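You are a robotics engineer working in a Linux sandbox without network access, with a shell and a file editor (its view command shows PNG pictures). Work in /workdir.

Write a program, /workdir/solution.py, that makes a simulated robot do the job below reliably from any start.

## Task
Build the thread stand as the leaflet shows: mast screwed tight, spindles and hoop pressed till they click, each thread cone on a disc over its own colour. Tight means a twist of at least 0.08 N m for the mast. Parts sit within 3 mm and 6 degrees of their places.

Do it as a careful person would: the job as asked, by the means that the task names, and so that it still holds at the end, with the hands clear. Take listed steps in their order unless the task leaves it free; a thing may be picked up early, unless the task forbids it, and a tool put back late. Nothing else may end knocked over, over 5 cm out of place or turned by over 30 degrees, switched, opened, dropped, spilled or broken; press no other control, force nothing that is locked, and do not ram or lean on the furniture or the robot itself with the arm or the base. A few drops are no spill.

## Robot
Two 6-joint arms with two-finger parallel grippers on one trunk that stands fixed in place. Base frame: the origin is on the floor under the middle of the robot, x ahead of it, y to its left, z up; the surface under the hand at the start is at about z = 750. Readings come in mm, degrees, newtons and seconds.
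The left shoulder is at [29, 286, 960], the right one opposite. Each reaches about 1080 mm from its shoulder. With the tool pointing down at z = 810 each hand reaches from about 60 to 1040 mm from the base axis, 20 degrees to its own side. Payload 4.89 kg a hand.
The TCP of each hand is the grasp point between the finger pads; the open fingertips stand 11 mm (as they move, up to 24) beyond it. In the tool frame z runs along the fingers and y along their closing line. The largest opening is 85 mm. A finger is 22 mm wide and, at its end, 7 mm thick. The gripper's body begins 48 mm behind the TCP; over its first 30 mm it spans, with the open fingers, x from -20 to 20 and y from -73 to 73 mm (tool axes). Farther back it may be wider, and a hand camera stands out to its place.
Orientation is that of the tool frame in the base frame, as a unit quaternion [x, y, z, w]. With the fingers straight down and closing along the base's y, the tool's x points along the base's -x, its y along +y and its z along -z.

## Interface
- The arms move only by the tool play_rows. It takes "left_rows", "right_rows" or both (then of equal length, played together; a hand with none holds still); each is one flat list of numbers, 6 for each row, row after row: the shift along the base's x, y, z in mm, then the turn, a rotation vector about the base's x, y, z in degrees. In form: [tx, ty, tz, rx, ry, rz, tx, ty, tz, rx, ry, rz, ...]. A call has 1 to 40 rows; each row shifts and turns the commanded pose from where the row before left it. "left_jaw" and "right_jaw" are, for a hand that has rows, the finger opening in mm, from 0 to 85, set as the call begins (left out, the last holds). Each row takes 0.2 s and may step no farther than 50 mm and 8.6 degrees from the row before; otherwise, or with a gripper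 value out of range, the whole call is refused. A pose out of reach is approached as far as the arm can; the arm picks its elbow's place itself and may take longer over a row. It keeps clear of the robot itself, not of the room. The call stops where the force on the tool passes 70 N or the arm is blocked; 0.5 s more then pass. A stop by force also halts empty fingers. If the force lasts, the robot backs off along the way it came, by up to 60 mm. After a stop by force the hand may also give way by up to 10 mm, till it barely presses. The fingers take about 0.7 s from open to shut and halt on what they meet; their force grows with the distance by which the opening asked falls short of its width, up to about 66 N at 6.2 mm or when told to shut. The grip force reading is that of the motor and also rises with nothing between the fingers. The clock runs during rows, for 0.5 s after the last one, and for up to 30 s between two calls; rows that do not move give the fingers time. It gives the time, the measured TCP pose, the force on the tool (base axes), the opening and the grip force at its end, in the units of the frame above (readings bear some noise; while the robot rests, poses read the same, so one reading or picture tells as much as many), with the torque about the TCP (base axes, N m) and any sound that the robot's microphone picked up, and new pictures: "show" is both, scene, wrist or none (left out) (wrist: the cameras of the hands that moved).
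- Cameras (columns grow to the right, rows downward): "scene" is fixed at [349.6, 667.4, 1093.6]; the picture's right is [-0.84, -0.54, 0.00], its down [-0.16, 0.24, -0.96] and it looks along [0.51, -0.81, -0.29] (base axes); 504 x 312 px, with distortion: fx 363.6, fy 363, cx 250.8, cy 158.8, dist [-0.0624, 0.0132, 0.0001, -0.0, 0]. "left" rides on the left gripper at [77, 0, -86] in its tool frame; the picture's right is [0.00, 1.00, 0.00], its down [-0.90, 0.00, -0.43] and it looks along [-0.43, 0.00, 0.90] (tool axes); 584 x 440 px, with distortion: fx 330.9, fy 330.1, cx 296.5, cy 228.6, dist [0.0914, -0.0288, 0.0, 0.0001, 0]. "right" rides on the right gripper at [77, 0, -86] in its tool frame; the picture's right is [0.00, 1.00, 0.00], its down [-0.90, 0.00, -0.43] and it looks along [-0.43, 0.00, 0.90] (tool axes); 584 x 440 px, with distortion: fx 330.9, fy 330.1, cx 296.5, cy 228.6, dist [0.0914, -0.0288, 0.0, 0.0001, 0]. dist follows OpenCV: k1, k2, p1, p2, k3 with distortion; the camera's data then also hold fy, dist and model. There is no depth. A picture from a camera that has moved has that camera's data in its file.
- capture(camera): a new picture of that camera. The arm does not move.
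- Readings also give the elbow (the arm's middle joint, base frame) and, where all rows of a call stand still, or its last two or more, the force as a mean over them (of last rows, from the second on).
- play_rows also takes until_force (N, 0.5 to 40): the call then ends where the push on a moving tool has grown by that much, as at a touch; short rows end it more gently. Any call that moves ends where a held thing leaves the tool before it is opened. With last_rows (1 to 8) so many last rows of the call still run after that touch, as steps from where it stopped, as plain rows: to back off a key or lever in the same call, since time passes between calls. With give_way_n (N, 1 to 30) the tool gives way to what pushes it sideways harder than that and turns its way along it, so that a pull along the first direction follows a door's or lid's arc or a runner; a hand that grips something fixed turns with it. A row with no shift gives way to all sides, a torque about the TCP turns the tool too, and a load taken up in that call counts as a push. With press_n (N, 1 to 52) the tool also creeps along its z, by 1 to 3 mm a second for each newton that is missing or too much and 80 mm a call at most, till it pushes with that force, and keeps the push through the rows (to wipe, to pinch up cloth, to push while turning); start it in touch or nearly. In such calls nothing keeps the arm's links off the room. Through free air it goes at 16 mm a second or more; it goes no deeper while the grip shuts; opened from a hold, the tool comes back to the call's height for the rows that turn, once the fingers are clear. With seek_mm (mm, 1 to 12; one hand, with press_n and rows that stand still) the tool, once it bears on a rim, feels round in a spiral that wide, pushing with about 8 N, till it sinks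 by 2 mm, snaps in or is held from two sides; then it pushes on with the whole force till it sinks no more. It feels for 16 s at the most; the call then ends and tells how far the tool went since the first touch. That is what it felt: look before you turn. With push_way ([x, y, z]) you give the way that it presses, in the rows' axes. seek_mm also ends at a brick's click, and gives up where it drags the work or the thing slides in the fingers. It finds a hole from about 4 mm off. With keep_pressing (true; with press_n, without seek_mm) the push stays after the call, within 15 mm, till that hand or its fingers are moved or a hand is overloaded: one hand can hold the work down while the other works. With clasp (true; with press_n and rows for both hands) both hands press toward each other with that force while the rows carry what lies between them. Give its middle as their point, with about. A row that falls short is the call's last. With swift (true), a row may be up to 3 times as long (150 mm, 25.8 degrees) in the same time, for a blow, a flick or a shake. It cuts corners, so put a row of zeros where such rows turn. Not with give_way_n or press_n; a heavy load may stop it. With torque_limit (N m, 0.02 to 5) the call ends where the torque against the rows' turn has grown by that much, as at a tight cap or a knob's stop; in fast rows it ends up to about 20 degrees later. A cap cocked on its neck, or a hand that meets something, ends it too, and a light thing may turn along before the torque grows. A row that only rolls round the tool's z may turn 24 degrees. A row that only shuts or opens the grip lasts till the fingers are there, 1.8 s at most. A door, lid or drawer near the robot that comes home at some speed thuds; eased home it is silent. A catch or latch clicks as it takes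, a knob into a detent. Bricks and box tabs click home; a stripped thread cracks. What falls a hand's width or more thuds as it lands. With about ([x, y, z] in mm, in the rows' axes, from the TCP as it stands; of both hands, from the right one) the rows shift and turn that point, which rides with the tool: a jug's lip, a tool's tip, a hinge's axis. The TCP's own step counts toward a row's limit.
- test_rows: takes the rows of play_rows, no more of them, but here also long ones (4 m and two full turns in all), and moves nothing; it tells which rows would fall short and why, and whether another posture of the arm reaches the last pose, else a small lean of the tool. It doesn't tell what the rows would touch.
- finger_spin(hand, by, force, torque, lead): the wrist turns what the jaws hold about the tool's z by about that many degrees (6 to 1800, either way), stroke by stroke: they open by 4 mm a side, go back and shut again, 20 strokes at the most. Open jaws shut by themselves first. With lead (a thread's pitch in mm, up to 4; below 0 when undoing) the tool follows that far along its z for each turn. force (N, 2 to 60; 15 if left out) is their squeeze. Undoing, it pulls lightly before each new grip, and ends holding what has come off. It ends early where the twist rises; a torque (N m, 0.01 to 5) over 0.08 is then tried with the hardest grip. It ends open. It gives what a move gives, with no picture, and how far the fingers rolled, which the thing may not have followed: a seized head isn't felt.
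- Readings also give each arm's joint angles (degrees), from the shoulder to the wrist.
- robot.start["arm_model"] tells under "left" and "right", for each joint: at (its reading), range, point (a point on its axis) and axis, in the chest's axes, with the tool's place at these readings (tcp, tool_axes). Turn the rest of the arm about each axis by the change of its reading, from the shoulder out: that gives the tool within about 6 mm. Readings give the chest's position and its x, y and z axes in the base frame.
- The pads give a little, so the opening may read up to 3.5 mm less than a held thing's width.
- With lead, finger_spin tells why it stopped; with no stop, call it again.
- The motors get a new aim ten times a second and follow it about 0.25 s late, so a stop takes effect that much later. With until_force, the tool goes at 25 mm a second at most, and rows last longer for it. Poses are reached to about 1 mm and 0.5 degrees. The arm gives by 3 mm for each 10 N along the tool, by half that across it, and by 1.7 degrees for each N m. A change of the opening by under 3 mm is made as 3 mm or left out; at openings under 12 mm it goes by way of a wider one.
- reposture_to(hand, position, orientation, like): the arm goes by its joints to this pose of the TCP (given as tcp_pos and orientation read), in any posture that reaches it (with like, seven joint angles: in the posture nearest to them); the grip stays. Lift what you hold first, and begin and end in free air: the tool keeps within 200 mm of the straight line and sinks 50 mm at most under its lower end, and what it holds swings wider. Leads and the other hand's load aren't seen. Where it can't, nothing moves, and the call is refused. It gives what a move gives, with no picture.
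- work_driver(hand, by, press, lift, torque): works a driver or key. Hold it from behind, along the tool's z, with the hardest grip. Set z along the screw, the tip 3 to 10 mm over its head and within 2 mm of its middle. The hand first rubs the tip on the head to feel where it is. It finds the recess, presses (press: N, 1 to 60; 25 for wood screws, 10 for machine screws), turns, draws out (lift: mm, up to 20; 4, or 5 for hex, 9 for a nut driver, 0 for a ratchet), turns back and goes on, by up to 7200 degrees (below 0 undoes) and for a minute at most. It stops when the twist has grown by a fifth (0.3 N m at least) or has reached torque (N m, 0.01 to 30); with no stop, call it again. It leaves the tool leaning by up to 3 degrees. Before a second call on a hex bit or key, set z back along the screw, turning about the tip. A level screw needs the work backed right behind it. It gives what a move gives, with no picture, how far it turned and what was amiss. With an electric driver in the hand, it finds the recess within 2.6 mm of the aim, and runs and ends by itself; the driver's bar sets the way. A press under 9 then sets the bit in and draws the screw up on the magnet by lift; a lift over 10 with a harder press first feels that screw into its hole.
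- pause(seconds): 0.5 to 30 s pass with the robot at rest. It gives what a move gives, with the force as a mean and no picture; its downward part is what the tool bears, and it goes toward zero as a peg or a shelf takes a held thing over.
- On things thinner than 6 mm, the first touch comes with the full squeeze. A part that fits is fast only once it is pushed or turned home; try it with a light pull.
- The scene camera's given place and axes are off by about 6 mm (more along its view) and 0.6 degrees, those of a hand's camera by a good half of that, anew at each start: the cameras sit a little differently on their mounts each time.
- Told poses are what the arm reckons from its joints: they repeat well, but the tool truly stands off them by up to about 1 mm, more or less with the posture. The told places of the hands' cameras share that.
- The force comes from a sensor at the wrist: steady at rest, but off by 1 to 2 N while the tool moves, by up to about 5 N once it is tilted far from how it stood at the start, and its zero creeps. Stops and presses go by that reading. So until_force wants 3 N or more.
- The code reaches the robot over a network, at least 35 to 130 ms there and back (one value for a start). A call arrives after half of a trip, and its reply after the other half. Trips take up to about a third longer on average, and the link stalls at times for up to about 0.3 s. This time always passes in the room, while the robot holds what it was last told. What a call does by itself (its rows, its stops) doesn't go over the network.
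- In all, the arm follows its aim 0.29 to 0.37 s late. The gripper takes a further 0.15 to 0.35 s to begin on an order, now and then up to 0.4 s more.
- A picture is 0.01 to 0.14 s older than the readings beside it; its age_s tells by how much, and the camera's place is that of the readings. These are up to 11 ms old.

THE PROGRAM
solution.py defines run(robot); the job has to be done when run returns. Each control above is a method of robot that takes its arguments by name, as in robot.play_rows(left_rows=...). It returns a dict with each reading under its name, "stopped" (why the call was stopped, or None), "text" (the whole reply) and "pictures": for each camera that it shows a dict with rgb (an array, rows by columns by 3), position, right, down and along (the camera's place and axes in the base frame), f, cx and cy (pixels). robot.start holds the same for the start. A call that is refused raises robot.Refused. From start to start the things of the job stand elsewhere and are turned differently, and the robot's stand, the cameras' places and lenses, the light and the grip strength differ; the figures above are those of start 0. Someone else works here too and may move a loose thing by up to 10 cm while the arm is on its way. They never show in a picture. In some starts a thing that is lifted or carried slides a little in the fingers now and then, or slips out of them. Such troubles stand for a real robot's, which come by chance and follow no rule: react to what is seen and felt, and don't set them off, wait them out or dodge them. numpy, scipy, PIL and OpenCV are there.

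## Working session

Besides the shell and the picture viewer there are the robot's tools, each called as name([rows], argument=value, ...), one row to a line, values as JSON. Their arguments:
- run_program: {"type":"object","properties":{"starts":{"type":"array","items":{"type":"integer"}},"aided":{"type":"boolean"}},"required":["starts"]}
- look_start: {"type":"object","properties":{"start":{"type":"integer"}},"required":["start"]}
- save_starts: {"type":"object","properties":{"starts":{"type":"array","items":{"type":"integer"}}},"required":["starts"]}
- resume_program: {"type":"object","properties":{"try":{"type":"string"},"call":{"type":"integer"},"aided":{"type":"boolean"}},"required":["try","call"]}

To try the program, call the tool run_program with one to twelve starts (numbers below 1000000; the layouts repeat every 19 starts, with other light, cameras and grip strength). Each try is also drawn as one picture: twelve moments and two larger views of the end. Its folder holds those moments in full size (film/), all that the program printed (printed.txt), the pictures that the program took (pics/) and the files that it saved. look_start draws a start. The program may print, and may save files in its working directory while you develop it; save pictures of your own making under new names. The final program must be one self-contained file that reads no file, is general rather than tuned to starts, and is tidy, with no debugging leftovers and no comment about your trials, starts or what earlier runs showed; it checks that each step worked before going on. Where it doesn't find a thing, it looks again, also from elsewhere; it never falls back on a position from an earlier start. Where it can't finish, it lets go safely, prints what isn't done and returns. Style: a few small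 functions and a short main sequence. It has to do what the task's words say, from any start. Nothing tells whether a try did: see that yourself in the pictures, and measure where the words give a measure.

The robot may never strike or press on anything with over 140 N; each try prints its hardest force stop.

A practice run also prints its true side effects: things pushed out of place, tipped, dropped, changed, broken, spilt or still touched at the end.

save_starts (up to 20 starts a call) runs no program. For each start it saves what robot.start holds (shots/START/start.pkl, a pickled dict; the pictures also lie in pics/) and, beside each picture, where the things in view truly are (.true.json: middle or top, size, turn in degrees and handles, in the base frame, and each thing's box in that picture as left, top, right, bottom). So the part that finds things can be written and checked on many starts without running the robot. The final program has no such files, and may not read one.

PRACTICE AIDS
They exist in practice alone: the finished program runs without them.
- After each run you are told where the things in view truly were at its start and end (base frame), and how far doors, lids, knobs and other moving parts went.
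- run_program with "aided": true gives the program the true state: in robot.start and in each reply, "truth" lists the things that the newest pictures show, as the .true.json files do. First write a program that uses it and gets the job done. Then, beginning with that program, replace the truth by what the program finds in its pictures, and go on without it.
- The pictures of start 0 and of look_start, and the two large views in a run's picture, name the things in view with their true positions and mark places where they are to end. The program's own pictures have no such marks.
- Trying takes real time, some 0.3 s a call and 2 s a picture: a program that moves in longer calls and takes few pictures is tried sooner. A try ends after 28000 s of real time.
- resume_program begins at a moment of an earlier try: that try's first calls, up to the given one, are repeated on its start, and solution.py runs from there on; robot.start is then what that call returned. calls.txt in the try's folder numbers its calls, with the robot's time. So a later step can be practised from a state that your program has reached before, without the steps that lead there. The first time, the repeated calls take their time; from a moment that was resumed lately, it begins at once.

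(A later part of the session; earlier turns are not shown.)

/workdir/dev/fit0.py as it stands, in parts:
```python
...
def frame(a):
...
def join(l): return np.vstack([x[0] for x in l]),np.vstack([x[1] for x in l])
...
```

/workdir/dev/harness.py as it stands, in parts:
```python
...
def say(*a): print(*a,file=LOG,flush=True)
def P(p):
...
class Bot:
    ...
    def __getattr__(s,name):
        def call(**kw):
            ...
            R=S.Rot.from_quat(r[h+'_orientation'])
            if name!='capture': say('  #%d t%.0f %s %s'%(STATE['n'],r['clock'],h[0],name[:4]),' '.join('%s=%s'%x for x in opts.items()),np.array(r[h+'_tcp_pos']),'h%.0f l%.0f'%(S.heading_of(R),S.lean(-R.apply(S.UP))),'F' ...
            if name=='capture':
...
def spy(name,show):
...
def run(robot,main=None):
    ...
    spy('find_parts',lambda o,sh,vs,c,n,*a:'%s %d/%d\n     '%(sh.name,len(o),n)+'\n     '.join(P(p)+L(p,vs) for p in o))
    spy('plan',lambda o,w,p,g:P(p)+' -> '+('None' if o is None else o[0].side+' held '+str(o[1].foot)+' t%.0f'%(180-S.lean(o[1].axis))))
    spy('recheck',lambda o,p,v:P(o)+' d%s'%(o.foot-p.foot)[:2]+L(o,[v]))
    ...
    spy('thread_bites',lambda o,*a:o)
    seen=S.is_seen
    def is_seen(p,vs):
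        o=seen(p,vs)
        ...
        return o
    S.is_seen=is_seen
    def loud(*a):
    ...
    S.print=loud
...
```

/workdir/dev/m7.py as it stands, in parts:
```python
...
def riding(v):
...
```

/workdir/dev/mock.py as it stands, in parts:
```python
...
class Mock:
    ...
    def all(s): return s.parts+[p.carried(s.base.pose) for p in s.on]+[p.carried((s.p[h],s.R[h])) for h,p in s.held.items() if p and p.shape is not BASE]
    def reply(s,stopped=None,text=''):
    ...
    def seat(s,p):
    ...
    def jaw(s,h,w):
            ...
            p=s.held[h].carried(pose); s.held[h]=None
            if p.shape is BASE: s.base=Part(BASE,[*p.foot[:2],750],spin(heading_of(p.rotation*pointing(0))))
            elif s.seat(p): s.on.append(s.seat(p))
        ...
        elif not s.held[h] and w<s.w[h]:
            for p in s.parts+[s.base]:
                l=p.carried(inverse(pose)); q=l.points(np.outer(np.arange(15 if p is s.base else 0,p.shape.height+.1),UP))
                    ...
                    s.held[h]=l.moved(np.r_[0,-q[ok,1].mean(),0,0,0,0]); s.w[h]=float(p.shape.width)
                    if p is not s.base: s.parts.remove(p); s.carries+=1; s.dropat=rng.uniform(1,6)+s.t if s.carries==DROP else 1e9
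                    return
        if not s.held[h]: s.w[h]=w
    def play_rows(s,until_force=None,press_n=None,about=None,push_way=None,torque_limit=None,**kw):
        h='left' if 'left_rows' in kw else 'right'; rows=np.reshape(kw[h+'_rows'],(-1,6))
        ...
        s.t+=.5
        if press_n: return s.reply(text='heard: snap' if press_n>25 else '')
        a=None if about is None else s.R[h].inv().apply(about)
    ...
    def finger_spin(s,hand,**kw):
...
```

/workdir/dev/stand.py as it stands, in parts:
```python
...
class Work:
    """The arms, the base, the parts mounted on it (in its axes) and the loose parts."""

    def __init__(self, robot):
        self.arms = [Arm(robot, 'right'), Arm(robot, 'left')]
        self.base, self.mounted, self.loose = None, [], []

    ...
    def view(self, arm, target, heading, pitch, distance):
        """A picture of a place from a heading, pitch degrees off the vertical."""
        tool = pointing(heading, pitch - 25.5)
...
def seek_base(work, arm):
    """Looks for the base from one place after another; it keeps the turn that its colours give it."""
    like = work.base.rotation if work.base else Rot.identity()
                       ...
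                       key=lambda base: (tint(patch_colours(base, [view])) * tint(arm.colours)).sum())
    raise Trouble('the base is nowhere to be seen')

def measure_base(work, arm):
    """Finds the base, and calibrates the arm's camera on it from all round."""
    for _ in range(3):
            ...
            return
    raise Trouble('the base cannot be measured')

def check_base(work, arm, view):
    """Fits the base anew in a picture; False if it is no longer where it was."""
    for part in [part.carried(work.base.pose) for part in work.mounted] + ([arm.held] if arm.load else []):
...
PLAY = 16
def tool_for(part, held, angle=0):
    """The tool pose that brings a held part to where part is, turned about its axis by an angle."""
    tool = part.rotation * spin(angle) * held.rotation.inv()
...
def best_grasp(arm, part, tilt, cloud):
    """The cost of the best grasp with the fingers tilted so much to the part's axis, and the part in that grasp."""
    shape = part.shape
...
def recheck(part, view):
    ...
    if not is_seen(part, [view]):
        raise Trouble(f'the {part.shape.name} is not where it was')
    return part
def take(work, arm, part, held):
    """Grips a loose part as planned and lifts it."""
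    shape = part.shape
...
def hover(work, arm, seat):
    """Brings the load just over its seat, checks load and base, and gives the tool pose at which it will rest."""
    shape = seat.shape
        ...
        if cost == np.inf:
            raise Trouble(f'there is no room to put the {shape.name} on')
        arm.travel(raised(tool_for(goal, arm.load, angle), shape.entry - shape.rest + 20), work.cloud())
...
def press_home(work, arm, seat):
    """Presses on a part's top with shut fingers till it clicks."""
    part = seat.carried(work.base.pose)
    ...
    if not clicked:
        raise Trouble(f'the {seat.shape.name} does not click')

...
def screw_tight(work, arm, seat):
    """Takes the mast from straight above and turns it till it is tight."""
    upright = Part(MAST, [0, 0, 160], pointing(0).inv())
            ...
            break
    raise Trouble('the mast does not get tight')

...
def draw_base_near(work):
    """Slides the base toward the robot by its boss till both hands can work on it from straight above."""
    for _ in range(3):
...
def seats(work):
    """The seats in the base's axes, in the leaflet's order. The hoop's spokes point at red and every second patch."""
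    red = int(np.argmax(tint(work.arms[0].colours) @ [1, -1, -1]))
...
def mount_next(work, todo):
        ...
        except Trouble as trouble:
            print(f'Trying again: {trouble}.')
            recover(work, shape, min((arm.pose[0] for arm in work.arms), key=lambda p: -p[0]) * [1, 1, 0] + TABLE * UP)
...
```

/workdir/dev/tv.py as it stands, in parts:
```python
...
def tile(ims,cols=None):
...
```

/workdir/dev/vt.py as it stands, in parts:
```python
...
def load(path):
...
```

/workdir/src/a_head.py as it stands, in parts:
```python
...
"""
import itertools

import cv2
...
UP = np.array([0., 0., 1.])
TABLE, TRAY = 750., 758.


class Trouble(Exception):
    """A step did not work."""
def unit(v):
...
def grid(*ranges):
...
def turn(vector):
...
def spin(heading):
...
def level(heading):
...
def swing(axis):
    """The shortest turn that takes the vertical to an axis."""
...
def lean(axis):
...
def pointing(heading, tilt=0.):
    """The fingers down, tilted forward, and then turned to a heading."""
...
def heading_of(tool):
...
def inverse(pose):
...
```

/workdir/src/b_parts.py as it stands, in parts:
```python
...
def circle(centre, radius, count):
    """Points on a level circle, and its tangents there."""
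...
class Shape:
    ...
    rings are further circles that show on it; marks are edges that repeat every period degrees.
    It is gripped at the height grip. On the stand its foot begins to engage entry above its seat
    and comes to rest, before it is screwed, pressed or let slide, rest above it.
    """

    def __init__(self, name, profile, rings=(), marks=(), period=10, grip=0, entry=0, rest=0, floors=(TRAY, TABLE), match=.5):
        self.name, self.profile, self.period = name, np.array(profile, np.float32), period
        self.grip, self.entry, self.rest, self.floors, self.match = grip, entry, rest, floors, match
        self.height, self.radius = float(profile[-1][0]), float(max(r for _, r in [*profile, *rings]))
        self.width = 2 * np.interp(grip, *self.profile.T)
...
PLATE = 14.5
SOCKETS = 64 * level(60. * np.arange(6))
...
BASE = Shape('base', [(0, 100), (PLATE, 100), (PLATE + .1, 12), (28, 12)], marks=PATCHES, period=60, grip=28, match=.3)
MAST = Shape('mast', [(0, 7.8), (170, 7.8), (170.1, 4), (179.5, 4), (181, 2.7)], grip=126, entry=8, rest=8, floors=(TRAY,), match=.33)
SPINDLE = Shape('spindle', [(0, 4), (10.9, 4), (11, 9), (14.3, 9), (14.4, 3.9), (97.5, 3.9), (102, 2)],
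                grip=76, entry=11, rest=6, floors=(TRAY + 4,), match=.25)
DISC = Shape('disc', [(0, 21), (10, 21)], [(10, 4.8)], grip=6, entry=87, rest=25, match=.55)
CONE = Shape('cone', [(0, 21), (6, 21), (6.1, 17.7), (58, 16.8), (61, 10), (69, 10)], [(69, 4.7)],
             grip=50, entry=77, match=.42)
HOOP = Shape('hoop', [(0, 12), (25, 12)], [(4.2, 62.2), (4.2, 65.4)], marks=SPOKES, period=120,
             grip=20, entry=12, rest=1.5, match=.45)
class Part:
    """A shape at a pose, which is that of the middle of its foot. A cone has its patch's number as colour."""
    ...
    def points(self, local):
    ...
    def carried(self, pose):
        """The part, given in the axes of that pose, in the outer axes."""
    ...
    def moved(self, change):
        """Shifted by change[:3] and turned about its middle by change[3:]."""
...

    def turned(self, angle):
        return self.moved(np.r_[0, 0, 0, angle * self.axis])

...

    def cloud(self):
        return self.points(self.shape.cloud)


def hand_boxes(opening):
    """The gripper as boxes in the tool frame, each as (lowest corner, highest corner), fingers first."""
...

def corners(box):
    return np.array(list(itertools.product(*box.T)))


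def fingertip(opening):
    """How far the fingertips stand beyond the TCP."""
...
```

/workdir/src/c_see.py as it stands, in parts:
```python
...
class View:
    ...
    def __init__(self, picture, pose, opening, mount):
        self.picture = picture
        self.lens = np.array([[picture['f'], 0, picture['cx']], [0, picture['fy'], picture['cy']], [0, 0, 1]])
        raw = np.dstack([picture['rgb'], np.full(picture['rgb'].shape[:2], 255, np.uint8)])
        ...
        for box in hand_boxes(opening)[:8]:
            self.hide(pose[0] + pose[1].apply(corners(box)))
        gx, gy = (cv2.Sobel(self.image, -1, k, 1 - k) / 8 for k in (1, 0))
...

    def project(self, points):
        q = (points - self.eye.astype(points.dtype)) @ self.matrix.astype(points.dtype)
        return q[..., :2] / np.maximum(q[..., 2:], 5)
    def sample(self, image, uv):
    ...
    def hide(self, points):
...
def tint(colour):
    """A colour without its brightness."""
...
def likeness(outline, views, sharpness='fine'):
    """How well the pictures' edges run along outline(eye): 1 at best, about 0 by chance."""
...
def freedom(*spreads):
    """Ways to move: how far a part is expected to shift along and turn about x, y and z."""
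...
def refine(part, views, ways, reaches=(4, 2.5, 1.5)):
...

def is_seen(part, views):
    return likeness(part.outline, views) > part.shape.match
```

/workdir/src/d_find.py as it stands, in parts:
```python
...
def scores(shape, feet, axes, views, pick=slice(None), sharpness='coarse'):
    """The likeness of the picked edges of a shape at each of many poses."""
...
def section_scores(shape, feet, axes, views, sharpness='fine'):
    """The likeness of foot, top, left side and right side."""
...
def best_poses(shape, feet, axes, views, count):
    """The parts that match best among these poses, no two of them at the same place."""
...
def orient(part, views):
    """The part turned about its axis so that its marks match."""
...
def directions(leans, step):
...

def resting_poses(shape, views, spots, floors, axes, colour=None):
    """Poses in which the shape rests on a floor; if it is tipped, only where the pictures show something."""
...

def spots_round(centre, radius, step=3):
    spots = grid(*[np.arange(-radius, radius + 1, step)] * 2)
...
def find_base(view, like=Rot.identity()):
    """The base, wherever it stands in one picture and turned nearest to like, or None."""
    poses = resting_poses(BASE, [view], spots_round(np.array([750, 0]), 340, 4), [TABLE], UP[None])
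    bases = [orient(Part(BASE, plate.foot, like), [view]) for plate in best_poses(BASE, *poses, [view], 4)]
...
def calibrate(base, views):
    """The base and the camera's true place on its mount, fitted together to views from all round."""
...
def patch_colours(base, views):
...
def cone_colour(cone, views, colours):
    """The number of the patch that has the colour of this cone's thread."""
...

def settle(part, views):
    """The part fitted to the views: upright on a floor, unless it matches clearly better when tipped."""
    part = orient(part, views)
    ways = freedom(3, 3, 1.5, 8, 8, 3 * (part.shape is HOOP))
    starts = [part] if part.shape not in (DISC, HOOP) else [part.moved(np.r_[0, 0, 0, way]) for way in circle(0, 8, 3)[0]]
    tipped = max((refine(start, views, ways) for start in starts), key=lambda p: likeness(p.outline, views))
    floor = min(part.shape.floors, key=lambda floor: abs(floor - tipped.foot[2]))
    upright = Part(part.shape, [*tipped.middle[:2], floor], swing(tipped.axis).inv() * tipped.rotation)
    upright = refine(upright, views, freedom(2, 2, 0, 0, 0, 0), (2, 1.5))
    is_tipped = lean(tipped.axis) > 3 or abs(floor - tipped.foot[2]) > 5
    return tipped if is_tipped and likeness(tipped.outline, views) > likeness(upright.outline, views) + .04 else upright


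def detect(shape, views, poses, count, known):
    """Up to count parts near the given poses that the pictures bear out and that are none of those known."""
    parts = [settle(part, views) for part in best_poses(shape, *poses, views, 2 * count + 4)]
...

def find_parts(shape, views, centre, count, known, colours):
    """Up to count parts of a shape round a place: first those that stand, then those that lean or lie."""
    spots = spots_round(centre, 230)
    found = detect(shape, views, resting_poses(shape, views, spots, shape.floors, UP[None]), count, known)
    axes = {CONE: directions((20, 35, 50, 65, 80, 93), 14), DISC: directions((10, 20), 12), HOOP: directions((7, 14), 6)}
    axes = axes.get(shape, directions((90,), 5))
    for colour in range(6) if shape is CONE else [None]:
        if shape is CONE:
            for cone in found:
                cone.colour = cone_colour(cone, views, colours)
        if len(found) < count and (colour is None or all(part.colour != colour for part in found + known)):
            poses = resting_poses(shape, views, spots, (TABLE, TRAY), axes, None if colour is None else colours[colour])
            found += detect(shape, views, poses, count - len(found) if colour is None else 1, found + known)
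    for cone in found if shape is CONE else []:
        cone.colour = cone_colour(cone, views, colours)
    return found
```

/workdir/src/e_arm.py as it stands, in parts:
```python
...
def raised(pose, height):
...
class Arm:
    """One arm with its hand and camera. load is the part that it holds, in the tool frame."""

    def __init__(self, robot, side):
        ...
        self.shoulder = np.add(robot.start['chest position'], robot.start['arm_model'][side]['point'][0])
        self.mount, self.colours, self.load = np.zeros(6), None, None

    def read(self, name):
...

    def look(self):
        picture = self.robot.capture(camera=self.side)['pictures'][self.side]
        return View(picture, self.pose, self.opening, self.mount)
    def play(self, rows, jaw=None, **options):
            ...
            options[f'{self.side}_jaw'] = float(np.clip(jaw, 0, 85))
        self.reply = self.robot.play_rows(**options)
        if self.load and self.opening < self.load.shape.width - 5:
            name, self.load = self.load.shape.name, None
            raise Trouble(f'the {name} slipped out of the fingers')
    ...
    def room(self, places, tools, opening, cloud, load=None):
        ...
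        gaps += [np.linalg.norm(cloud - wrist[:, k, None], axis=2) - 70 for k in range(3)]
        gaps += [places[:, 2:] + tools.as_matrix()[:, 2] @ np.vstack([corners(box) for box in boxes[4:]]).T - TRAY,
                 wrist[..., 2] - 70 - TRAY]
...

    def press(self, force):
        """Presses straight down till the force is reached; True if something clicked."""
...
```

View /workdir/tmp/a.png

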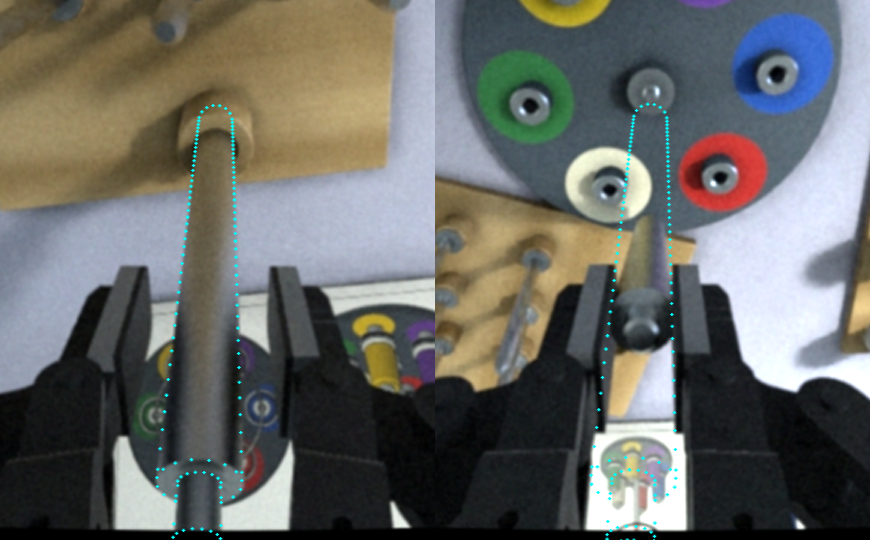

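```bash
cd /workdir; python3 - <<'E'
def sub(f,a,b):
    s=open('src/'+f).read(); assert s.count(a)==1,(f,a,s.count(a)); open('src/'+f,'w').write(s.replace(a,b))
sub('a_head.py',"import itertools\n","import copy\nimport itertools\n")
sub('a_head.py',"TABLE, TRAY = 750., 758.\n","TABLE, TRAY = 750., 758.\nPLAY = 16\n")
sub('b_parts.py','''    It is gripped at the height grip. On the stand its foot begins to engage entry above its seat
    and comes to rest, before it is screwed, pressed or let slide, rest above it.
    """

    def __init__(self, name, profile, rings=(), marks=(), period=10, grip=0, entry=0, rest=0, floors=(TRAY, TABLE), match=.5):
        self.name, self.profile, self.period = name, np.array(profile, np.float32), period
        self.grip, self.entry, self.rest, self.floors, self.match = grip, entry, rest, floors, match
''','''    It is gripped from its top at the height grip, from its side at the height waist. On the stand its
    foot begins to engage entry above its seat and rests, before it is screwed, pressed or let slide,
    rest above it. It stands on one of floors, and counts as seen from a likeness of match on.
    """

    def __init__(self, name, profile, rings=(), marks=(), period=10, grip=0, waist=0, entry=0, rest=0,
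                 floors=(TRAY, TABLE), match=.5):
        self.name, self.profile, self.period = name, np.array(profile, np.float32), period
        self.grip, self.waist, self.entry, self.rest, self.floors, self.match = grip, waist, entry, rest, floors, match
''')
sub('b_parts.py',"(181, 2.7)], grip=126, entry=8,","(181, 2.7)],\n             grip=126, waist=80, entry=8,")
sub('b_parts.py',"grip=76, entry=11","grip=76, waist=34, entry=11")
sub('b_parts.py',"grip=50, entry=77","grip=52, waist=18, entry=77")
sub('b_parts.py','''    def turned(self, angle):
''','''    def raised(self, height):
        return self.moved(np.r_[height * UP, 0, 0, 0])

    def turned(self, angle):
''')
sub('b_parts.py','''def corners(box):
    return np.array(list(itertools.product(*box.T)))
''','''def lattice(boxes, count=2):
    """Points throughout boxes; with a count of 2 their corners."""
    return np.vstack([grid(*np.linspace(*box, count).T) for box in boxes])
''')
sub('c_see.py',"self.hide(pose[0] + pose[1].apply(corners(box)))","self.hide(pose[0] + pose[1].apply(lattice([box])))")
sub('c_see.py',"        self.picture = picture\n","        self.picture, self.pose = picture, pose\n")
sub('c_see.py','''    def project(self, points):
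''','''    def riding(self):
        """The same view in the axes of the tool."""
        view = copy.copy(self)
        view.eye, view.matrix = self.pose[1].inv().apply(self.eye - self.pose[0]), self.pose[1].as_matrix().T @ self.matrix
        return view

    def project(self, points):
''')
sub('c_see.py','''def is_seen(part, views):
    return likeness(part.outline, views) > part.shape.match
''','''def is_seen(part, views, share=1.):
    return likeness(part.outline, views) > share * part.shape.match
''')
s=open('src/d_find.py').read()
a=s.index('def resting_poses'); b=s.index('def spots_round')
s=s[:a]+'''def resting_poses(shape, spots, floors, axes, signs=()):
    """Poses in which the shape rests on a floor; with signs, as (view, map), only where most of them show one."""
    heights, radii = shape.profile.T
    rises = np.max((shape.height / 2 - heights) * axes[:, 2:] + radii * np.hypot(*axes[:, :2].T)[:, None], 1).round(1)
    feet, turned = [], []
    for floor, rise in itertools.product(floors, np.unique(rises)):
        middles = np.c_[spots, np.full(len(spots), floor + rise)]
        if signs:
            middles = middles[sum(view.sample(view.free * (2 * sign - 1), view.project(middles)) for view, sign in signs) > .5]
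        for axis in axes[rises == rise]:
            feet.append(np.float32(middles - axis * shape.height / 2))
            turned.append(np.tile(np.float32(axis), (len(middles), 1)))
    return np.vstack(feet), np.vstack(turned)


'''+s[b:]
s=s.replace("resting_poses(BASE, [view], spots_round","resting_poses(BASE, spots_round")
a=s.index('def settle'); b=s.index('def detect')
s=s[:a]+'''def settle(part, views):
    """The part fitted to the views: upright on a floor, unless it matches clearly better when tipped."""
    shape = part.shape
    if shape in (DISC, HOOP) and part.foot[2] < TRAY + 5:
        poses = resting_poses(shape, spots_round(part.middle, 6, 1.5), shape.floors, directions((0, 5, 10, 16, 22), 6))
        part = best_poses(shape, *poses, views, 1)[0]
    tipped = refine(orient(part, views), views, freedom(3, 3, 1.5, 8, 8, 3 * (shape is HOOP)))
    floor = min(shape.floors, key=lambda floor: abs(floor - tipped.foot[2]))
    upright = Part(shape, [*tipped.middle[:2], floor], swing(tipped.axis).inv() * tipped.rotation)
    upright = refine(upright, views, freedom(2, 2, 0, 0, 0, 0), (2, 1.5))
    is_tipped = lean(tipped.axis) > 3 or abs(floor - tipped.foot[2]) > 5
    return tipped if is_tipped and likeness(tipped.outline, views) > likeness(upright.outline, views) + .04 else upright


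'''+s[b:]
a=s.index('def find_parts')
s=s[:a]+'''def find_parts(shape, views, centre, count, known, colours):
    """Up to count parts of a shape round a place: first those that stand, then those that lean or lie."""
    spots = spots_round(centre, 230)
    found = detect(shape, views, resting_poses(shape, spots, shape.floors, UP[None]), count, known)
    axes = {CONE: directions((20, 35, 50, 65, 80, 93), 14), DISC: directions((0, 15, 30, 50), 15), HOOP: directions((7, 14), 6)}
    for colour in range(6) if shape is CONE else [None]:
        taken = [cone_colour(part, views, colours) for part in found if shape is CONE] + [part.colour for part in known]
        if len(found) < count and (colour is None or colour not in taken):
            signs = [(view, view.signs(None if colour is None else colours[colour])) for view in views]
            poses = resting_poses(shape, spots, (TABLE, TRAY, TABLE + PLATE), axes.get(shape, directions((90,), 5)), signs)
            found += detect(shape, views, poses, count - len(found) if colour is None else 1, found + known)
    for cone in found if shape is CONE else []:
        cone.colour = cone_colour(cone, views, colours)
    return found


def fit_load(load, views):
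    """The load as views in the tool's axes show it, slid and swivelled between the pads, and how much better that matches."""
    def best_of(ways, sharpness):
        slide, swivel, aside = ways.T
        pad, turns = min(10, load.middle[2]) * UP, turn(np.outer(swivel, [0, 1, 0]))
        feet = pad + turns.apply(load.foot - pad - np.outer(slide, load.axis)) + np.outer(aside, [0, 1, 0])
        score = section_scores(load.shape, feet, turns.apply(load.axis), views, sharpness).mean(0) - .002 * np.abs(ways).sum(1)
        k = np.argmax(score)
        return score[k], ways[k], Part(load.shape, feet[k], turns[k] * load.rotation, load.colour)

    reach = fingertip(load.shape.width) - load.points(load.shape.height * UP)[2]
    near = grid(np.arange(-1.5, 1.6, .5), np.arange(-1.25, 1.3, .25), np.arange(-1.5, 1.6, .5))
    rough = best_of(grid(np.arange(-6, reach - 3), np.arange(-36, 37), [-1, 0, 1]), 'coarse')[1]
    score, _, fitted = best_of(rough + near, 'fine')
    return fitted, score - best_of(near, 'fine')[0]
'''
open('src/d_find.py','w').write(s)

sub('e_arm.py','''    """One arm with its hand and camera. load is the part that it holds, in the tool frame."""''','''    """One arm with its hand and camera. load is the part that it holds, in the tool frame, and origin where it took that."""''')
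sub('e_arm.py',"        self.mount, self.colours, self.load = np.zeros(6), None, None\n","        self.mount, self.colours, self.load, self.origin, self.clicked = np.zeros(6), None, None, None, False\n")
sub('e_arm.py','''    def look(self):
''','''    def cloud(self):
        return self.pose[0] + self.pose[1].apply(lattice(hand_boxes(self.opening), 4))

    def look(self):
''')
sub('e_arm.py','''        self.reply = self.robot.play_rows(**options)
''','''        self.reply = self.robot.play_rows(**options)
        self.clicked |= 'heard: snap' in self.reply['text']
''')
sub('e_arm.py',"np.vstack([corners(box) for box in boxes[4:]]).T","lattice(boxes[4:]).T")
s=open('src/e_arm.py').read()
s=s[:s.index('    def press(self')]+'''    def press(self, force, **options):
        """Presses straight down till the force is reached, and eases off again."""
        unloaded = self.read('ft_force')
        self.play(np.zeros((16, 6)), press_n=force, push_way=[0, 0, -1], **options)
        report = self.reply['text']
        self.relax(unloaded)
        return report

    def grip(self, held):
        """Shuts the fingers on a part, which they centre."""
        shape = held.shape
        self.jaw(0 if shape.width < 20 else shape.width - 10)
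        if not -4 < self.opening - shape.width < 3:
            raise Trouble(f'the fingers did not get hold of the {shape.name}')
        self.load, self.origin = held.moved(np.r_[0, -held.middle[1], 0, 0, 0, 0]), self.pose

    def let_go(self, back=70):
        """Opens the fingers and draws them away."""
        opening, self.load = (self.load.shape.width if self.load else self.opening) + PLAY, None
        self.jaw(opening)
        self.move(self.within_reach(backed(self.pose, back)), step=20)
'''
open('src/e_arm.py','w').write(s)
E
cat > src/f_job.py <<'E'
# ---------------------------------------------------------------- knowing where things are

CAMERA, SIGHT = np.array([77, 0, -86]), unit(np.array([-.43, 0, .9]))
COUNTS = {MAST: 1, SPINDLE: 6, DISC: 6, CONE: 6, HOOP: 1}


class Work:
    """The arms, the base, the parts mounted on it (in its axes) and the loose parts.

    bounds are the lowest and highest x and y of the job's things as first seen. blocked are tool poses
    that the hand could not get to, and ghosts are parts that a closer look did not bear out.
    """

    def __init__(self, robot):
        self.arms = [Arm(robot, 'right'), Arm(robot, 'left')]
        self.busy, self.base, self.bounds = self.arms[0], None, None
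        self.mounted, self.loose, self.blocked, self.ghosts = [], [], [], []

    def parts(self):
        return [part.carried(self.base.pose) for part in self.mounted] + self.loose

    def missing(self, shape):
        return COUNTS[shape] - sum(part.shape is shape for part in self.mounted + self.loose)

    def other(self, arm):
        return self.arms[arm is self.arms[0]]

    def nearest_arm(self, place):
        return min(self.arms, key=lambda arm: np.linalg.norm(arm.shoulder - place))

    def cloud(self, without=None):
        """Points on the things that a hand has to keep clear of."""
        if self.base is None:
            return np.zeros((1, 3))
        sockets = [self.base.points(circle(socket + 27 * UP, 10, 8)[0]) for socket in SOCKETS]
        return np.vstack(sockets + [part.cloud() for part in [self.base] + self.parts() if part is not without])

    def park(self, arm):
        place = np.array([500, arm.shoulder[1], 1080])
        if np.linalg.norm(arm.pose[0] - place) > 10:
            arm.travel((place, pointing(0)), self.cloud())

    def go(self, arm, pose, jaw=None):
        """Takes a hand to a pose. The other gets out of its way, unless it holds something out."""
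        other = self.other(arm)
        if not other.load:
            self.park(other)
        self.busy = arm
        arm.travel(pose, np.vstack([self.cloud(), other.cloud()]), jaw)

    def view(self, arm, target, heading, pitch, distance):
        """A picture of a place from a heading, pitch degrees off the vertical."""
        tool = pointing(heading, pitch - 25.5)
        self.go(arm, arm.within_reach((target - tool.apply(CAMERA + distance * SIGHT), tool)), None if arm.load else 85)
        return arm.look()

    def views(self, arm, centre):
        target = np.array([centre[0] + 30, centre[1], 790])
        return [self.view(arm, target, *way) for way in ((-45, 35, 370), (0, 18, 390), (45, 35, 370))]


def seek_base(work, arm):
    """Looks for the base from one place after another; it keeps the turn that its colours give it."""
    like = work.base.rotation if work.base else Rot.identity()
    first = work.base.foot if work.base else np.array([780, 0, TABLE])
    for shift, heading in (((0, 0), 0), ((0, 120), 30), ((0, -120), -30), ((130, 0), 0), ((-130, 0), 0)):
        view = work.view(arm, first + [*shift, 0], heading, 28, 440)
        base = find_base(view, like)
        if base and arm.colours is None:
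            return base
        if base:
            for part in work.mounted:
                view.hide(part.carried(base.pose).cloud())
            return max((base.turned(angle) for angle in range(0, 360, 60)),
                       key=lambda base: (tint(patch_colours(base, [view])) * tint(arm.colours)).sum())
    raise Trouble('the base is nowhere to be seen')


def measure_base(work, arm):
    """Finds the base, and calibrates the arm's camera on it from all round."""
    base = seek_base(work, arm)
    views = [work.view(arm, base.foot + 10 * level(heading), heading, pitch, distance)
             for heading, pitch, distance in ((-90, 25.5, 350), (-20, 45, 400), (20, 10, 330), (90, 25.5, 350))]
    base, mount = calibrate(base, views)
    if not all(is_seen(base, [view]) for view in views):
        raise Trouble('the base cannot be measured')
    work.base, arm.mount, arm.colours = base, mount, patch_colours(base, views)


def check_base(work, arm, view):
    """Fits the base anew in a picture; False if it is no longer where it was."""
    for part in [part.carried(work.base.pose) for part in work.mounted] + ([arm.held] if arm.load else []):
        view.hide(part.cloud())
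    base = refine(work.base, [view], freedom(3, 3, 1, 0, 0, 1), (6, 4, 2.5, 1.5))
    if is_seen(base, [view]):
        work.base = base
    return work.base is base


def search(work, shapes, place):
    """Looks at a place, and then at others ever farther off, till all loose parts of these shapes are known."""
    others = work.base.foot + grid([-100, 120], [-440, -220, 0, 220, 440], [0])
    for centre in [place, *sorted(others, key=lambda other: np.linalg.norm(other - place))]:
        if not any(map(work.missing, shapes)):
            return
        arm = work.nearest_arm(centre)
        views = work.views(arm, centre)
        for shape in filter(work.missing, shapes):
            work.loose += find_parts(shape, views, centre, work.missing(shape), work.parts() + work.ghosts, arm.colours)
    work.ghosts = []


def survey(work):
    """Finds the parts on both sides of the base."""
    search(work, [DISC, CONE], work.base.foot + [-60, 235, 0])
    search(work, [MAST, SPINDLE, HOOP], work.base.foot + [-60, -225, 0])
    work.bounds = work.cloud()[:, :2].min(0), work.cloud()[:, :2].max(0)


def is_on(work, seat, views):
    """Whether the pictures show the part on its seat, or resting just above it."""
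    parts = [seat.raised(height).carried(work.base.pose) for height in (0, seat.shape.rest * (seat.shape is not DISC))]
    return any(is_seen(refine(part, views, freedom(1, 1, 1, 1, 1, 0)), views, .7) for part in parts)


# ---------------------------------------------------------------- choosing grasps

def tool_for(part, held, angle=0):
    """The tool pose that brings a held part to where part is, turned about its axis by an angle."""
    tool = part.rotation * spin(angle) * held.rotation.inv()
    return part.foot - tool.apply(held.foot), tool


def overhang(work, places, tools, opening):
    """How far the low parts of the hand stand out beyond the job's things, where there may be others."""
    x, y, z = np.moveaxis(places[..., None] + tools.as_matrix() @ lattice(hand_boxes(opening)).T, 1, 0)
    low, high = work.bounds
    beyond = np.max([x - high[0] - 25, y - high[1] + 10, low[1] - y + 10, 0 * x], 0)
    return np.minimum(beyond, np.maximum(TABLE + 140 - z, 0) * 2).max(1)


def awkwardness(work, arm, poses, opening, cloud, rise):
    """For each pose a cost that is infinite if it, or the way up from it, is out of reach or has no room."""
    places, tools = poses
    cost = np.abs(heading_of(tools)) / 60 + lean(-tools.apply(UP)) / 8 + overhang(work, places, tools, opening) / 2
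    for place, tool in work.blocked:
        apart = np.min([(tools * (tool * spin(flip)).inv()).magnitude() for flip in (0, 180)], 0)
        cost += 40 * np.exp(-(apart / .6) ** 2) * (np.linalg.norm(places - place, axis=1) < 50)
    able = arm.reaches(places, tools) & arm.reaches(places + rise * UP, tools)
    if able.any():
        room = arm.room(places[able], tools[able], opening, cloud)
        cost[able] += np.where(room > 1, 2 * np.maximum(12 - room, 0), np.inf)
    return np.where(able, cost, np.inf)


def best_grasp(work, arm, part, tilt, cloud):
    """The cost of the best grasp with the fingers tilted so much to the part's axis, and the part in that grasp."""
    shape = part.shape
    tools = swing(part.axis) * pointing(np.degrees(np.arctan2(*part.axis[1::-1])) + np.arange(0, 360, 15), tilt)
    fingers, tip = tools.apply(UP), fingertip(shape.width)
    grip = shape.waist if abs(tilt) == 90 else shape.grip
    places = part.foot + grip * part.axis - (tip - min(12, grip - 1)) * fingers
    tips = grid([-11, 11], [-shape.width / 2 - 9, shape.width / 2 + 9], [tip])
    sunk = part.cloud()[:, 2].min() + 1 - places[:, 2] - (tools.as_matrix()[:, 2] @ tips.T).min(1)
    shallow = np.maximum(sunk, 0) / np.maximum(-fingers[:, 2], .1)
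    places -= shallow[:, None] * fingers
    cost = np.where(shallow < min(12, grip - 1) - 1, shallow, np.inf)
    cost += awkwardness(work, arm, (places, tools), shape.width + PLAY, cloud, 50)
    best = np.argmin(cost)
    return cost[best], part.carried(inverse((places[best], tools[best])))


def best_placing(work, arm, held, goal, cloud, opening=None):
    """The cost of the best way to bring a held part to a goal, and the tool's pose for it."""
    places, tools = tool_for(goal, held, np.arange(0., 360, held.shape.period))
    opening = held.shape.width + PLAY if opening is None else opening
    cost = awkwardness(work, arm, (places, tools), opening, cloud, held.shape.entry + 25)
    best = np.argmin(cost)
    return cost[best], (places[best], tools[best])


def resting(work, seat):
    return seat.raised(seat.shape.rest).carried(work.base.pose)


def held_out(work, arm, shape):
    """Where an arm holds a part out for the other to take it by its top."""
    axis = unit(np.array([0, -arm.sign, 1.]))
    return Part(shape, [work.base.foot[0] - 60, 0, 1020] - axis * shape.height / 2, swing(axis))


def plan(work, part, seat):
    """The arm and the grasp that suit best to take a part, and whether it is then handed over; or None."""
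    cloud, best = work.cloud(without=part), (np.inf, None)
    tilts = (90, -90) * bool(part.shape.waist and lean(part.axis) > 25) + (0, 8, -8, 16, -16, 25, -25, 35, -35, 45, -45)
    for tilt, arm in itertools.product(tilts, work.arms):
        by_side = abs(tilt) == 90
        cost = (10 if by_side else abs(tilt) / 2) + 10 * (arm is not work.nearest_arm(part.foot))
        if cost < best[0]:
            grasping, held = best_grasp(work, arm, part, tilt, cloud)
            cost += grasping
        if cost < best[0]:
            cost += best_placing(work, arm, held, held_out(work, arm, part.shape) if by_side else resting(work, seat), cloud)[0]
            best = min(best, (cost, (arm, held, by_side)), key=lambda option: option[0])
    return best[1]


# ---------------------------------------------------------------- taking and placing

def recheck(work, part, view, radius):
    """The part as a close picture shows it, within a radius of where it was."""
    feet = np.c_[spots_round(part.foot, radius, 1), np.full(len(spots_round(part.foot, radius, 1)), part.foot[2])]
    score = scores(part.shape, feet, np.tile(part.axis, (len(feet), 1)), [view]) - .01 * np.linalg.norm(feet - part.foot, axis=1)
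    seen = refine(Part(part.shape, feet[np.argmax(score)], part.rotation, part.colour), [view], freedom(2, 2, 0, 0, 0, 0), (2.5, 1.5))
    if not is_seen(seen, [view], .8):
        work.ghosts += [part] * int(lean(part.axis) > 45)
        raise Trouble(f'the {part.shape.name} is not where it was')
    return seen


def take(work, arm, part, held):
    """Grips a loose part as planned and lifts it."""
    work.go(arm, backed(tool_for(part, held), 70), part.shape.width + PLAY)
    work.loose.remove(part)
    part = recheck(work, part, arm.look(), 9)
    pose = tool_for(part, held)
    arm.follow([backed(pose, 62), pose], 4.5, until_force=5)
    if np.linalg.norm(arm.pose[0] - pose[0]) > (9 if lean(part.axis) > 70 else 3):
        work.blocked.append(pose)
        raise Trouble(f'the hand met something on its way to the {part.shape.name}')
    arm.grip(recheck(work, part, arm.look(), 3).carried(inverse(arm.pose)))
    arm.move(raised(arm.pose, 44), step=20)


def has_slid(arm, view):
    return fit_load(arm.load, [view.riding()])[1] > .12


def measure_load(work, arm):
    """Finds out how the load sits in the fingers, from pictures against several backgrounds."""
    views = []
    for height in (50, 80, 110):
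        work.go(arm, arm.within_reach(raised(arm.origin, height)))
        views.append(arm.look().riding())
    arm.load = fit_load(arm.load, views)[0]


def hand_over(work, giver):
    """Passes a part that is held by its side to the other hand, which takes it by its top."""
    taker, shape = work.other(giver), giver.load.shape
    work.go(giver, best_placing(work, giver, giver.load, held_out(work, giver, shape), work.cloud())[1])
    cost, held = best_grasp(work, taker, giver.held, 0, np.vstack([work.cloud(), giver.cloud()]))
    work.go(taker, backed(tool_for(giver.held, held), 110), shape.width + PLAY)
    if cost == np.inf or taker.feel(tool_for(giver.held, held)):
        raise Trouble(f'the {shape.name} cannot be handed over')
    taker.grip(held)
    giver.let_go(110)
    measure_load(work, taker)
    return taker


def fetch(work, seat):
    """Takes up a part for a seat, one that stands near if there is a choice, and gives the arm that holds it."""
    parts = [part for part in work.loose if part.shape is seat.shape and part.colour == seat.colour]
    for part in sorted(parts, key=lambda part: part.foot[0] + 20 * lean(part.axis)):
        choice = plan(work, part, seat)
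        if choice:
            arm, held, by_side = choice
            take(work, arm, part, held)
            if by_side:
                return hand_over(work, arm)
            if has_slid(arm, arm.look()):
                measure_load(work, arm)
            return arm
    raise Trouble(f'there is no {seat.shape.name} to be had')


def hover(work, arm, seat, is_measured):
    """Brings the load just over its seat, checks load and base, and gives the tool pose at which it will rest."""
    shape = seat.shape
    cost, pose = best_placing(work, arm, arm.load, resting(work, seat), work.cloud())
    if cost == np.inf:
        raise Trouble(f'there is no room to put the {shape.name} on')
    work.go(arm, raised(pose, shape.entry - shape.rest + 20))
    view, expected = arm.look(), resting(work, seat)
    if not is_measured and has_slid(arm, view):
        raise Trouble(f'the {shape.name} has slid in the fingers')
    if not check_base(work, arm, view):
        work.base = seek_base(work, arm)
        raise Trouble('the base has moved')
    seen = resting(work, seat)
    pose = tool_for(seen, expected.carried(inverse(pose)))
    return pose


def thread_bites(arm):
    """Gives the mast a part of a turn and tries it with a light pull."""
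    about = (arm.held.foot - arm.pose[0]).tolist()
    arm.play([[0, 0, -1, 0, 0, 0]] + [[0, 0, -.03, 0, 0, -8]] * 15 + [[0] * 6] * 2, about=about)
    return arm.feel(raised(arm.pose, 7), step=1.5, force=9)


def lower(arm, rest):
    """Lowers the load from just over its seat till it rests there; True if it is on."""
    shape, unloaded = arm.load.shape, arm.read('ft_force')
    above = shape.entry - shape.rest
    arm.move(raised(rest, above + 9), raised(rest, above + 8))
    for _ in range(3):
        touched = arm.feel(raised(rest, -6), step=3 if above < 20 else 4.5)
        height = arm.pose[0][2] - rest[0][2]
        arm.relax(unloaded)
        if not 10 < height < above - 10:
            break
        rest = np.r_[arm.pose[0][:2], rest[0][2]], rest[1]
    if shape is MAST:
        return touched and thread_bites(arm)
    if shape is SPINDLE:
        report = touched and arm.press(.45 * float(arm.read('finger_force')), seek_mm=4)
        return arm.clicked or touched and arm.pose[0][2] - rest[0][2] < min(height, 5) - 2 + 5 * (height < 2.5)
    return height < (5 if shape is HOOP else 10) and (touched or shape is DISC)


def put_on(work, arm, seat):
    """Sets the load on its seat and lets go. Where that fails it measures the load and tries a little to each side."""
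    for attempt, shift in enumerate([0, 0, *circle(0, 1.5, 4)[0]]):
        try:
            if attempt:
                measure_load(work, arm)
            rest = hover(work, arm, seat, attempt > 0)
            unloaded, arm.clicked = arm.read('ft_force'), False
            if lower(arm, (rest[0] + shift, rest[1])):
                arm.relax(unloaded)
                work.mounted.append(seat)
                return arm.let_go()
            arm.move(raised(arm.pose, seat.shape.entry + 15))
        except Trouble as trouble:
            if not arm.load:
                raise
            print(f'Trying again: {trouble}.')
    raise Trouble(f'the {seat.shape.name} does not go on')


def press_home(work, arm, seat):
    """Presses on a part's top with shut fingers till it clicks."""
    pusher = Part(DISC, (fingertip(0) + seat.shape.height) * UP, pointing(0).inv())
    cost, pose = best_placing(work, arm, pusher, resting(work, seat).raised(4), work.cloud(), 0)
    work.go(arm, raised(pose, 20), 0)
    arm.feel(raised(pose, -seat.shape.rest - 8), step=3)
    for force in (30, 41, 52):
        if not arm.clicked:
            arm.press(force)
    arm.move(raised(arm.pose, 30))
    if not arm.clicked:
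        raise Trouble(f'the {seat.shape.name} does not click')


def screw_tight(work, arm, seat):
    """Takes the mast from straight above and turns it till it is tight."""
    pose = resting(work, seat).foot + 160 * UP, pointing(0)
    work.go(arm, raised(pose, 70), MAST.width + PLAY)
    for _ in range(0 if arm.feel(pose) else 6):
        arm.reply = arm.robot.finger_spin(hand=arm.side, by=1800, force=20, torque=.13, lead=1.25)
        if 'torque' in (arm.reply['stopped'] or ''):
            return arm.let_go()
        if arm.opening < 5:
            break
    raise Trouble('the mast does not get tight')


def mount(work, seat):
    """Brings a part to its seat, unless it is there already, and makes it fast."""
    if seat not in work.mounted:
        put_on(work, fetch(work, seat), seat)
    arm = work.busy
    if seat.shape is MAST:
        screw_tight(work, arm, seat)
    elif seat.shape in (SPINDLE, HOOP):
        if not arm.clicked:
            press_home(work, arm, seat)
    elif not is_on(work, seat, [arm.look()]):
        raise Trouble(f'the {seat.shape.name} is not to be seen on its spindle')


def draw_base_near(work):
    """Slides the base toward the robot by its boss till both hands can work on it from straight above."""
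    for _ in range(3):
        base = work.base
        way = max(base.foot[0] - arm.shoulder[0] - np.sqrt(800 ** 2 - (base.foot[1] - arm.shoulder[1]) ** 2) for arm in work.arms)
        if way < 12:
            return
        arm = work.nearest_arm(base.foot)
        poses = [(base.foot + (41 + tilt / 5) * UP - tilt / 4 * level(-60 * arm.sign), pointing(-60 * arm.sign, tilt)) for tilt in range(0, 25, 4)]
        pose = next((pose for pose in poses if arm.reaches(*raised(pose, 20))), poses[-1])
        work.go(arm, backed(pose, 70), BASE.width + PLAY)
        if check_base(work, arm, arm.look()) and not arm.feel(pose):
            arm.jaw(BASE.width - 8)
            arm.move((pose[0] - [way, 0, 0], pose[1]), step=12)
            work.base = base.moved(np.r_[-way, 0, 0, 0, 0, 0])
        arm.let_go()
        work.base = seek_base(work, arm)


# ---------------------------------------------------------------- the job

def seats(work):
    """The seats in the base's axes, in the leaflet's order. The hoop's spokes point at red and every second patch."""
    red = int(np.argmax(tint(work.arms[0].colours) @ [1, -1, -1]))
    tipped = {part.colour: lean(part.axis) for part in work.loose}
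    ring = [Part(shape, socket + height * UP) for shape, height in ((SPINDLE, 16), (DISC, 31)) for socket in SOCKETS]
    cones = [Part(CONE, SOCKETS[k] + 41 * UP, colour=k) for k in sorted(range(6), key=lambda k: tipped.get(k, 180))]
    return [Part(MAST, 28 * UP), *ring, *cones, Part(HOOP, 198 * UP, spin(60. * red))]


def free_hands(work):
    """Sets down what a hand holds where it was taken, and draws the hands back."""
    for arm in sorted(work.arms, key=lambda arm: bool(arm.load)):
        if arm.load:
            work.go(arm, raised(arm.origin, 50))
            arm.feel(raised(arm.origin, -2))
        if arm.load or arm is work.busy:
            arm.let_go()


def take_stock(work, seat):
    """After a mishap: finds the base, sees whether the seat is taken, and finds the loose parts of its shape anew."""
    place = work.busy.pose[0] * [1, 1, 0] + TABLE * UP
    arm = work.nearest_arm(work.base.foot)
    work.base = seek_base(work, arm)
    work.mounted = [part for part in work.mounted if part is not seat]
    work.mounted += [seat] * int(is_on(work, seat, work.views(arm, work.base.foot - [30, 0, 0])))
    work.loose = [part for part in work.loose if part.shape is not seat.shape or np.linalg.norm(part.foot - place) > 150]
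    search(work, [seat.shape], place)


def insist(work, step, *args):
    """Does a step; where it goes wrong, clears up and does it again."""
    for attempt in range(8):
        try:
            if attempt:
                free_hands(work)
            if attempt and step is mount:
                take_stock(work, *args)
            return step(work, *args)
        except Trouble as trouble:
            print(f'Trying again: {trouble}.')
    raise Trouble('it went wrong too often')


def run(robot):
    work, todo = Work(robot), None
    try:
        for arm in work.arms:
            insist(work, measure_base, arm)
        insist(work, survey)
        insist(work, draw_base_near)
        todo = seats(work)
        while todo:
            insist(work, mount, todo[0])
            todo.pop(0)
    except (Trouble, robot.Refused) as trouble:
        print(f'Stopped: {trouble}. Not mounted: {", ".join(seat.shape.name for seat in todo) if todo else "everything"}.')
    free_hands(work)
    for arm in work.arms:
        work.park(arm)
E
python3 - <<'E'
s=open('/workdir/dev/harness.py').read()
a=s.index("    spy('plan'"); b=s.index("    seen=S.is_seen")
s=s[:a]+'''    spy('plan',lambda o,w,p,g:P(p)+' -> '+('None' if o is None else o[0].side+' held '+str(o[1].foot)+' t%.0f'%(180-S.lean(o[1].axis))+' side'*o[2]))
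    spy('recheck',lambda o,w,p,v,r:P(o)+' d%s'%(o.foot-p.foot)[:2]+L(o,[v]))
    spy('fit_load',lambda o,l,vs:'n%d gain %.2f d%s sw%.1f '%(len(vs),o[1],o[0].foot-l.foot,(o[0].rotation*l.rotation.inv()).as_rotvec(degrees=True)[1])+str(np.round(S.section_scores(l.shape,o[0].foot[None],o[0].axis[None],vs)[:,0],2).tolist())+' '+P(o[0].carried(vs[-1].pose)))
    spy('check_base',lambda o,w,a,v:str(o)+' '+P(w.base)+L(w.base,[v]))
    spy('hover',lambda o,*a:'rest %s'%o[0])
    spy('thread_bites',lambda o,*a:o)
    spy('lower',lambda o,*a:o)
    spy('is_on',lambda o,*a:o)
'''+s[b:]
a=s.index("    def is_seen(p,vs):"); b=s.index("    S.is_seen=is_seen")
s=s[:a]+'''    def is_seen(p,vs,*a):
        o=seen(p,vs,*a); who=sys._getframe(1).f_code.co_name; up=sys._getframe(2).f_code.co_name
        if up=='is_on' or (not o and who in('recheck','check_base','<genexpr>') and up!='detect'): say('is_seen',o,P(p),L(p,vs),np.round(S.section_scores(p.shape,p.foot[None],p.axis[None],vs)[:,0],2).tolist())
        return o
'''+s[b:]
open('/workdir/dev/harness.py','w').write(s)
E
sed -i 's/def play_rows(s,until_force=None,/def play_rows(s,seek_mm=None,until_force=None,/' dev/mock.py
sh dev/build.sh; (dev/py dev/mock.py 0 > tmp/o1 2>&1 & dev/py dev/mock.py 7 > tmp/o2 2>&1; wait); tail -n 12 tmp/o1 tmp/o2
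```

```text
==> tmp/o1 <==
name)(**kw); STATE['n']+=1
          ~~~~~~~~~~~~~~~~~^^^^^^
  File "/workdir/dev/mock.py", line 111, in capture
    for b in hand_boxes(s.w[h])[:8]: poly(s.p[h]+R.apply(corners(b)),(30,30,30))
                                                         ^^^^^^^
NameError: name 'corners' is not defined

layout 0 -1 0 parts 20 mounted 0 FAIL sim 7 tight 0

==> tmp/o2 <==
name)(**kw); STATE['n']+=1
          ~~~~~~~~~~~~~~~~~^^^^^^
  File "/workdir/dev/mock.py", line 111, in capture
    for b in hand_boxes(s.w[h])[:8]: poly(s.p[h]+R.apply(corners(b)),(30,30,30))
                                                         ^^^^^^^
NameError: name 'corners' is not defined

layout 7 -1 0 parts 20 mounted 0 FAIL sim 5 tight 0
```

```bash
cd /workdir; python3 - <<'E'
s=open('dev/mock.py').read()
s=s.replace("R.apply(corners(b))","R.apply(lattice([b]))")
s=s.replace("""            if p.shape is BASE: s.base=Part(BASE""","""            if any(s.held.values()): pass
            elif p.shape is BASE: s.base=Part(BASE""")
s=s.replace("for p in s.parts+[s.base]:","for p in s.parts+[s.base]+[q.carried((s.p[k],s.R[k])) for k,q in s.held.items() if q]:")
s=s.replace("if p is not s.base: s.parts.remove(p); s.carries","if p is not s.base: s.parts=[x for x in s.parts if x is not p]; s.carries")
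s=s.replace("if press_n>25 else","if press_n>20 else")
open('dev/mock.py','w').write(s)
E
(dev/py dev/mock.py 0 > tmp/o1 2>&1 & dev/py dev/mock.py 7 > tmp/o2 2>&1; wait); tail -n 12 tmp/o1 tmp/o2
```

```text
==> tmp/o1 <==
layout 0 -1 0 parts 20 mounted 18 FAIL sim 655 tight 45

==> tmp/o2 <==
layout 7 -1 0 parts 20 mounted 19 FAIL sim 681 tight 54
```

```bash
cd /workdir; cat > dev/v <<'E'
#!/usr/bin/env python3
# v RUN|path pattern [nth] [before] [after] [width]: log context
import sys,re,glob,os
f=sys.argv[1]; f=f if os.path.exists(f) else sorted(glob.glob('/workdir/runs/'+f+'/log.txt'))[-1]
L=open(f).read().split('\n'); a=[int(x) for x in sys.argv[3:]]+[0,7,0,170][len(sys.argv)-3:]
k=[i for i,l in enumerate(L) if re.search(sys.argv[2],l)][a[0]]
for l in L[max(k-a[1],0):k+1+a[2]]:
    l=re.sub(r' +',' ',l).replace(' play ',' ').replace('the force on the tool changed by as much as was asked','touch').replace('until_force','uf').replace(' (left hand)','').replace(' (right hand)','')
    l=re.sub(r'; the commanded pose is now the measured one','',l); l=re.sub(r' Mz \S+','',l).replace('[ ','[').replace('stopped in row','row')
    if l.endswith('picture'): print(l.split()[0],end=' '); continue
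    print(l[:a[3]])
E
chmod +x dev/v; dev/v tmp/m0_-1_0/log.txt 'MOCK set' 0 14 2;  grep 'MOCK room' tmp/m0_-1_0/log.txt | sort | uniq -c | sort -rn | head -3; dev/v tmp/m0_-1_0/log.txt 'MOCK room' 0 3 0; grep -c 'side' tmp/m7_-1_0/log.txt
```

```text
 #223 t406 l rows=6 [720.2 130.4 892.5] h42 l8 F [0 0 0] w 42.0 50.0 
#224 fit_load n3 gain 0.03 d[-2.5 -0.0 1.9] sw-9.8 [0.87, 0.16, 0.31, 0.71] disc[724.2 134.0 866.4] l10 h0 
 #225 t411 l rows=22 [669.5 -75.7 914.5] h-17 l2 F [0 0 0] w 42.0 50.0 
#226 fit_load n1 gain 0.01 d[0.4 -0.0 1.0] sw1.5 [0.44, 0.08, 0.7, 0.79] disc[669.9 -75.8 886.9] l2 h-59 
check_base True base[718.7 -34.1 749.7] l0 h-19 m0.85 
hover rest [669.5 -75.8 832.3] (0.5s)
 #227 t413 l rows=6 [669.5 -75.8 902.4] h-17 l2 F [0 0 0] w 42.0 50.0 
MOCK room 0.21844863891601562
MOCK room 0.21844863891601562
MOCK room 0.21844863891601562
 #228 t417 l uf=5 rows=19 [669.5 -75.7 826.3] h-17 l2 F [0 0 0] w 42.0 50.0 
lower True 
MOCK set down disc[667.8 -75.2 801.7] l10 h-59
MOCK room 0.21844863891601562
MOCK room 0.21844863891601562
     27 MOCK room 0.0
      9 MOCK room 0.8759994506835938
      9 MOCK room 0.21844863891601562
check_base True base[718.7 -33.8 749.8] l0 h-19 m0.94 
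hover rest [779.9 -53.9 831.0] (0.5s)
 #165 t294 l rows=6 [779.9 -54.0 901.0] h48 l6 F [0 0 0] w 42.0 50.0 
MOCK room 0.0
1
```

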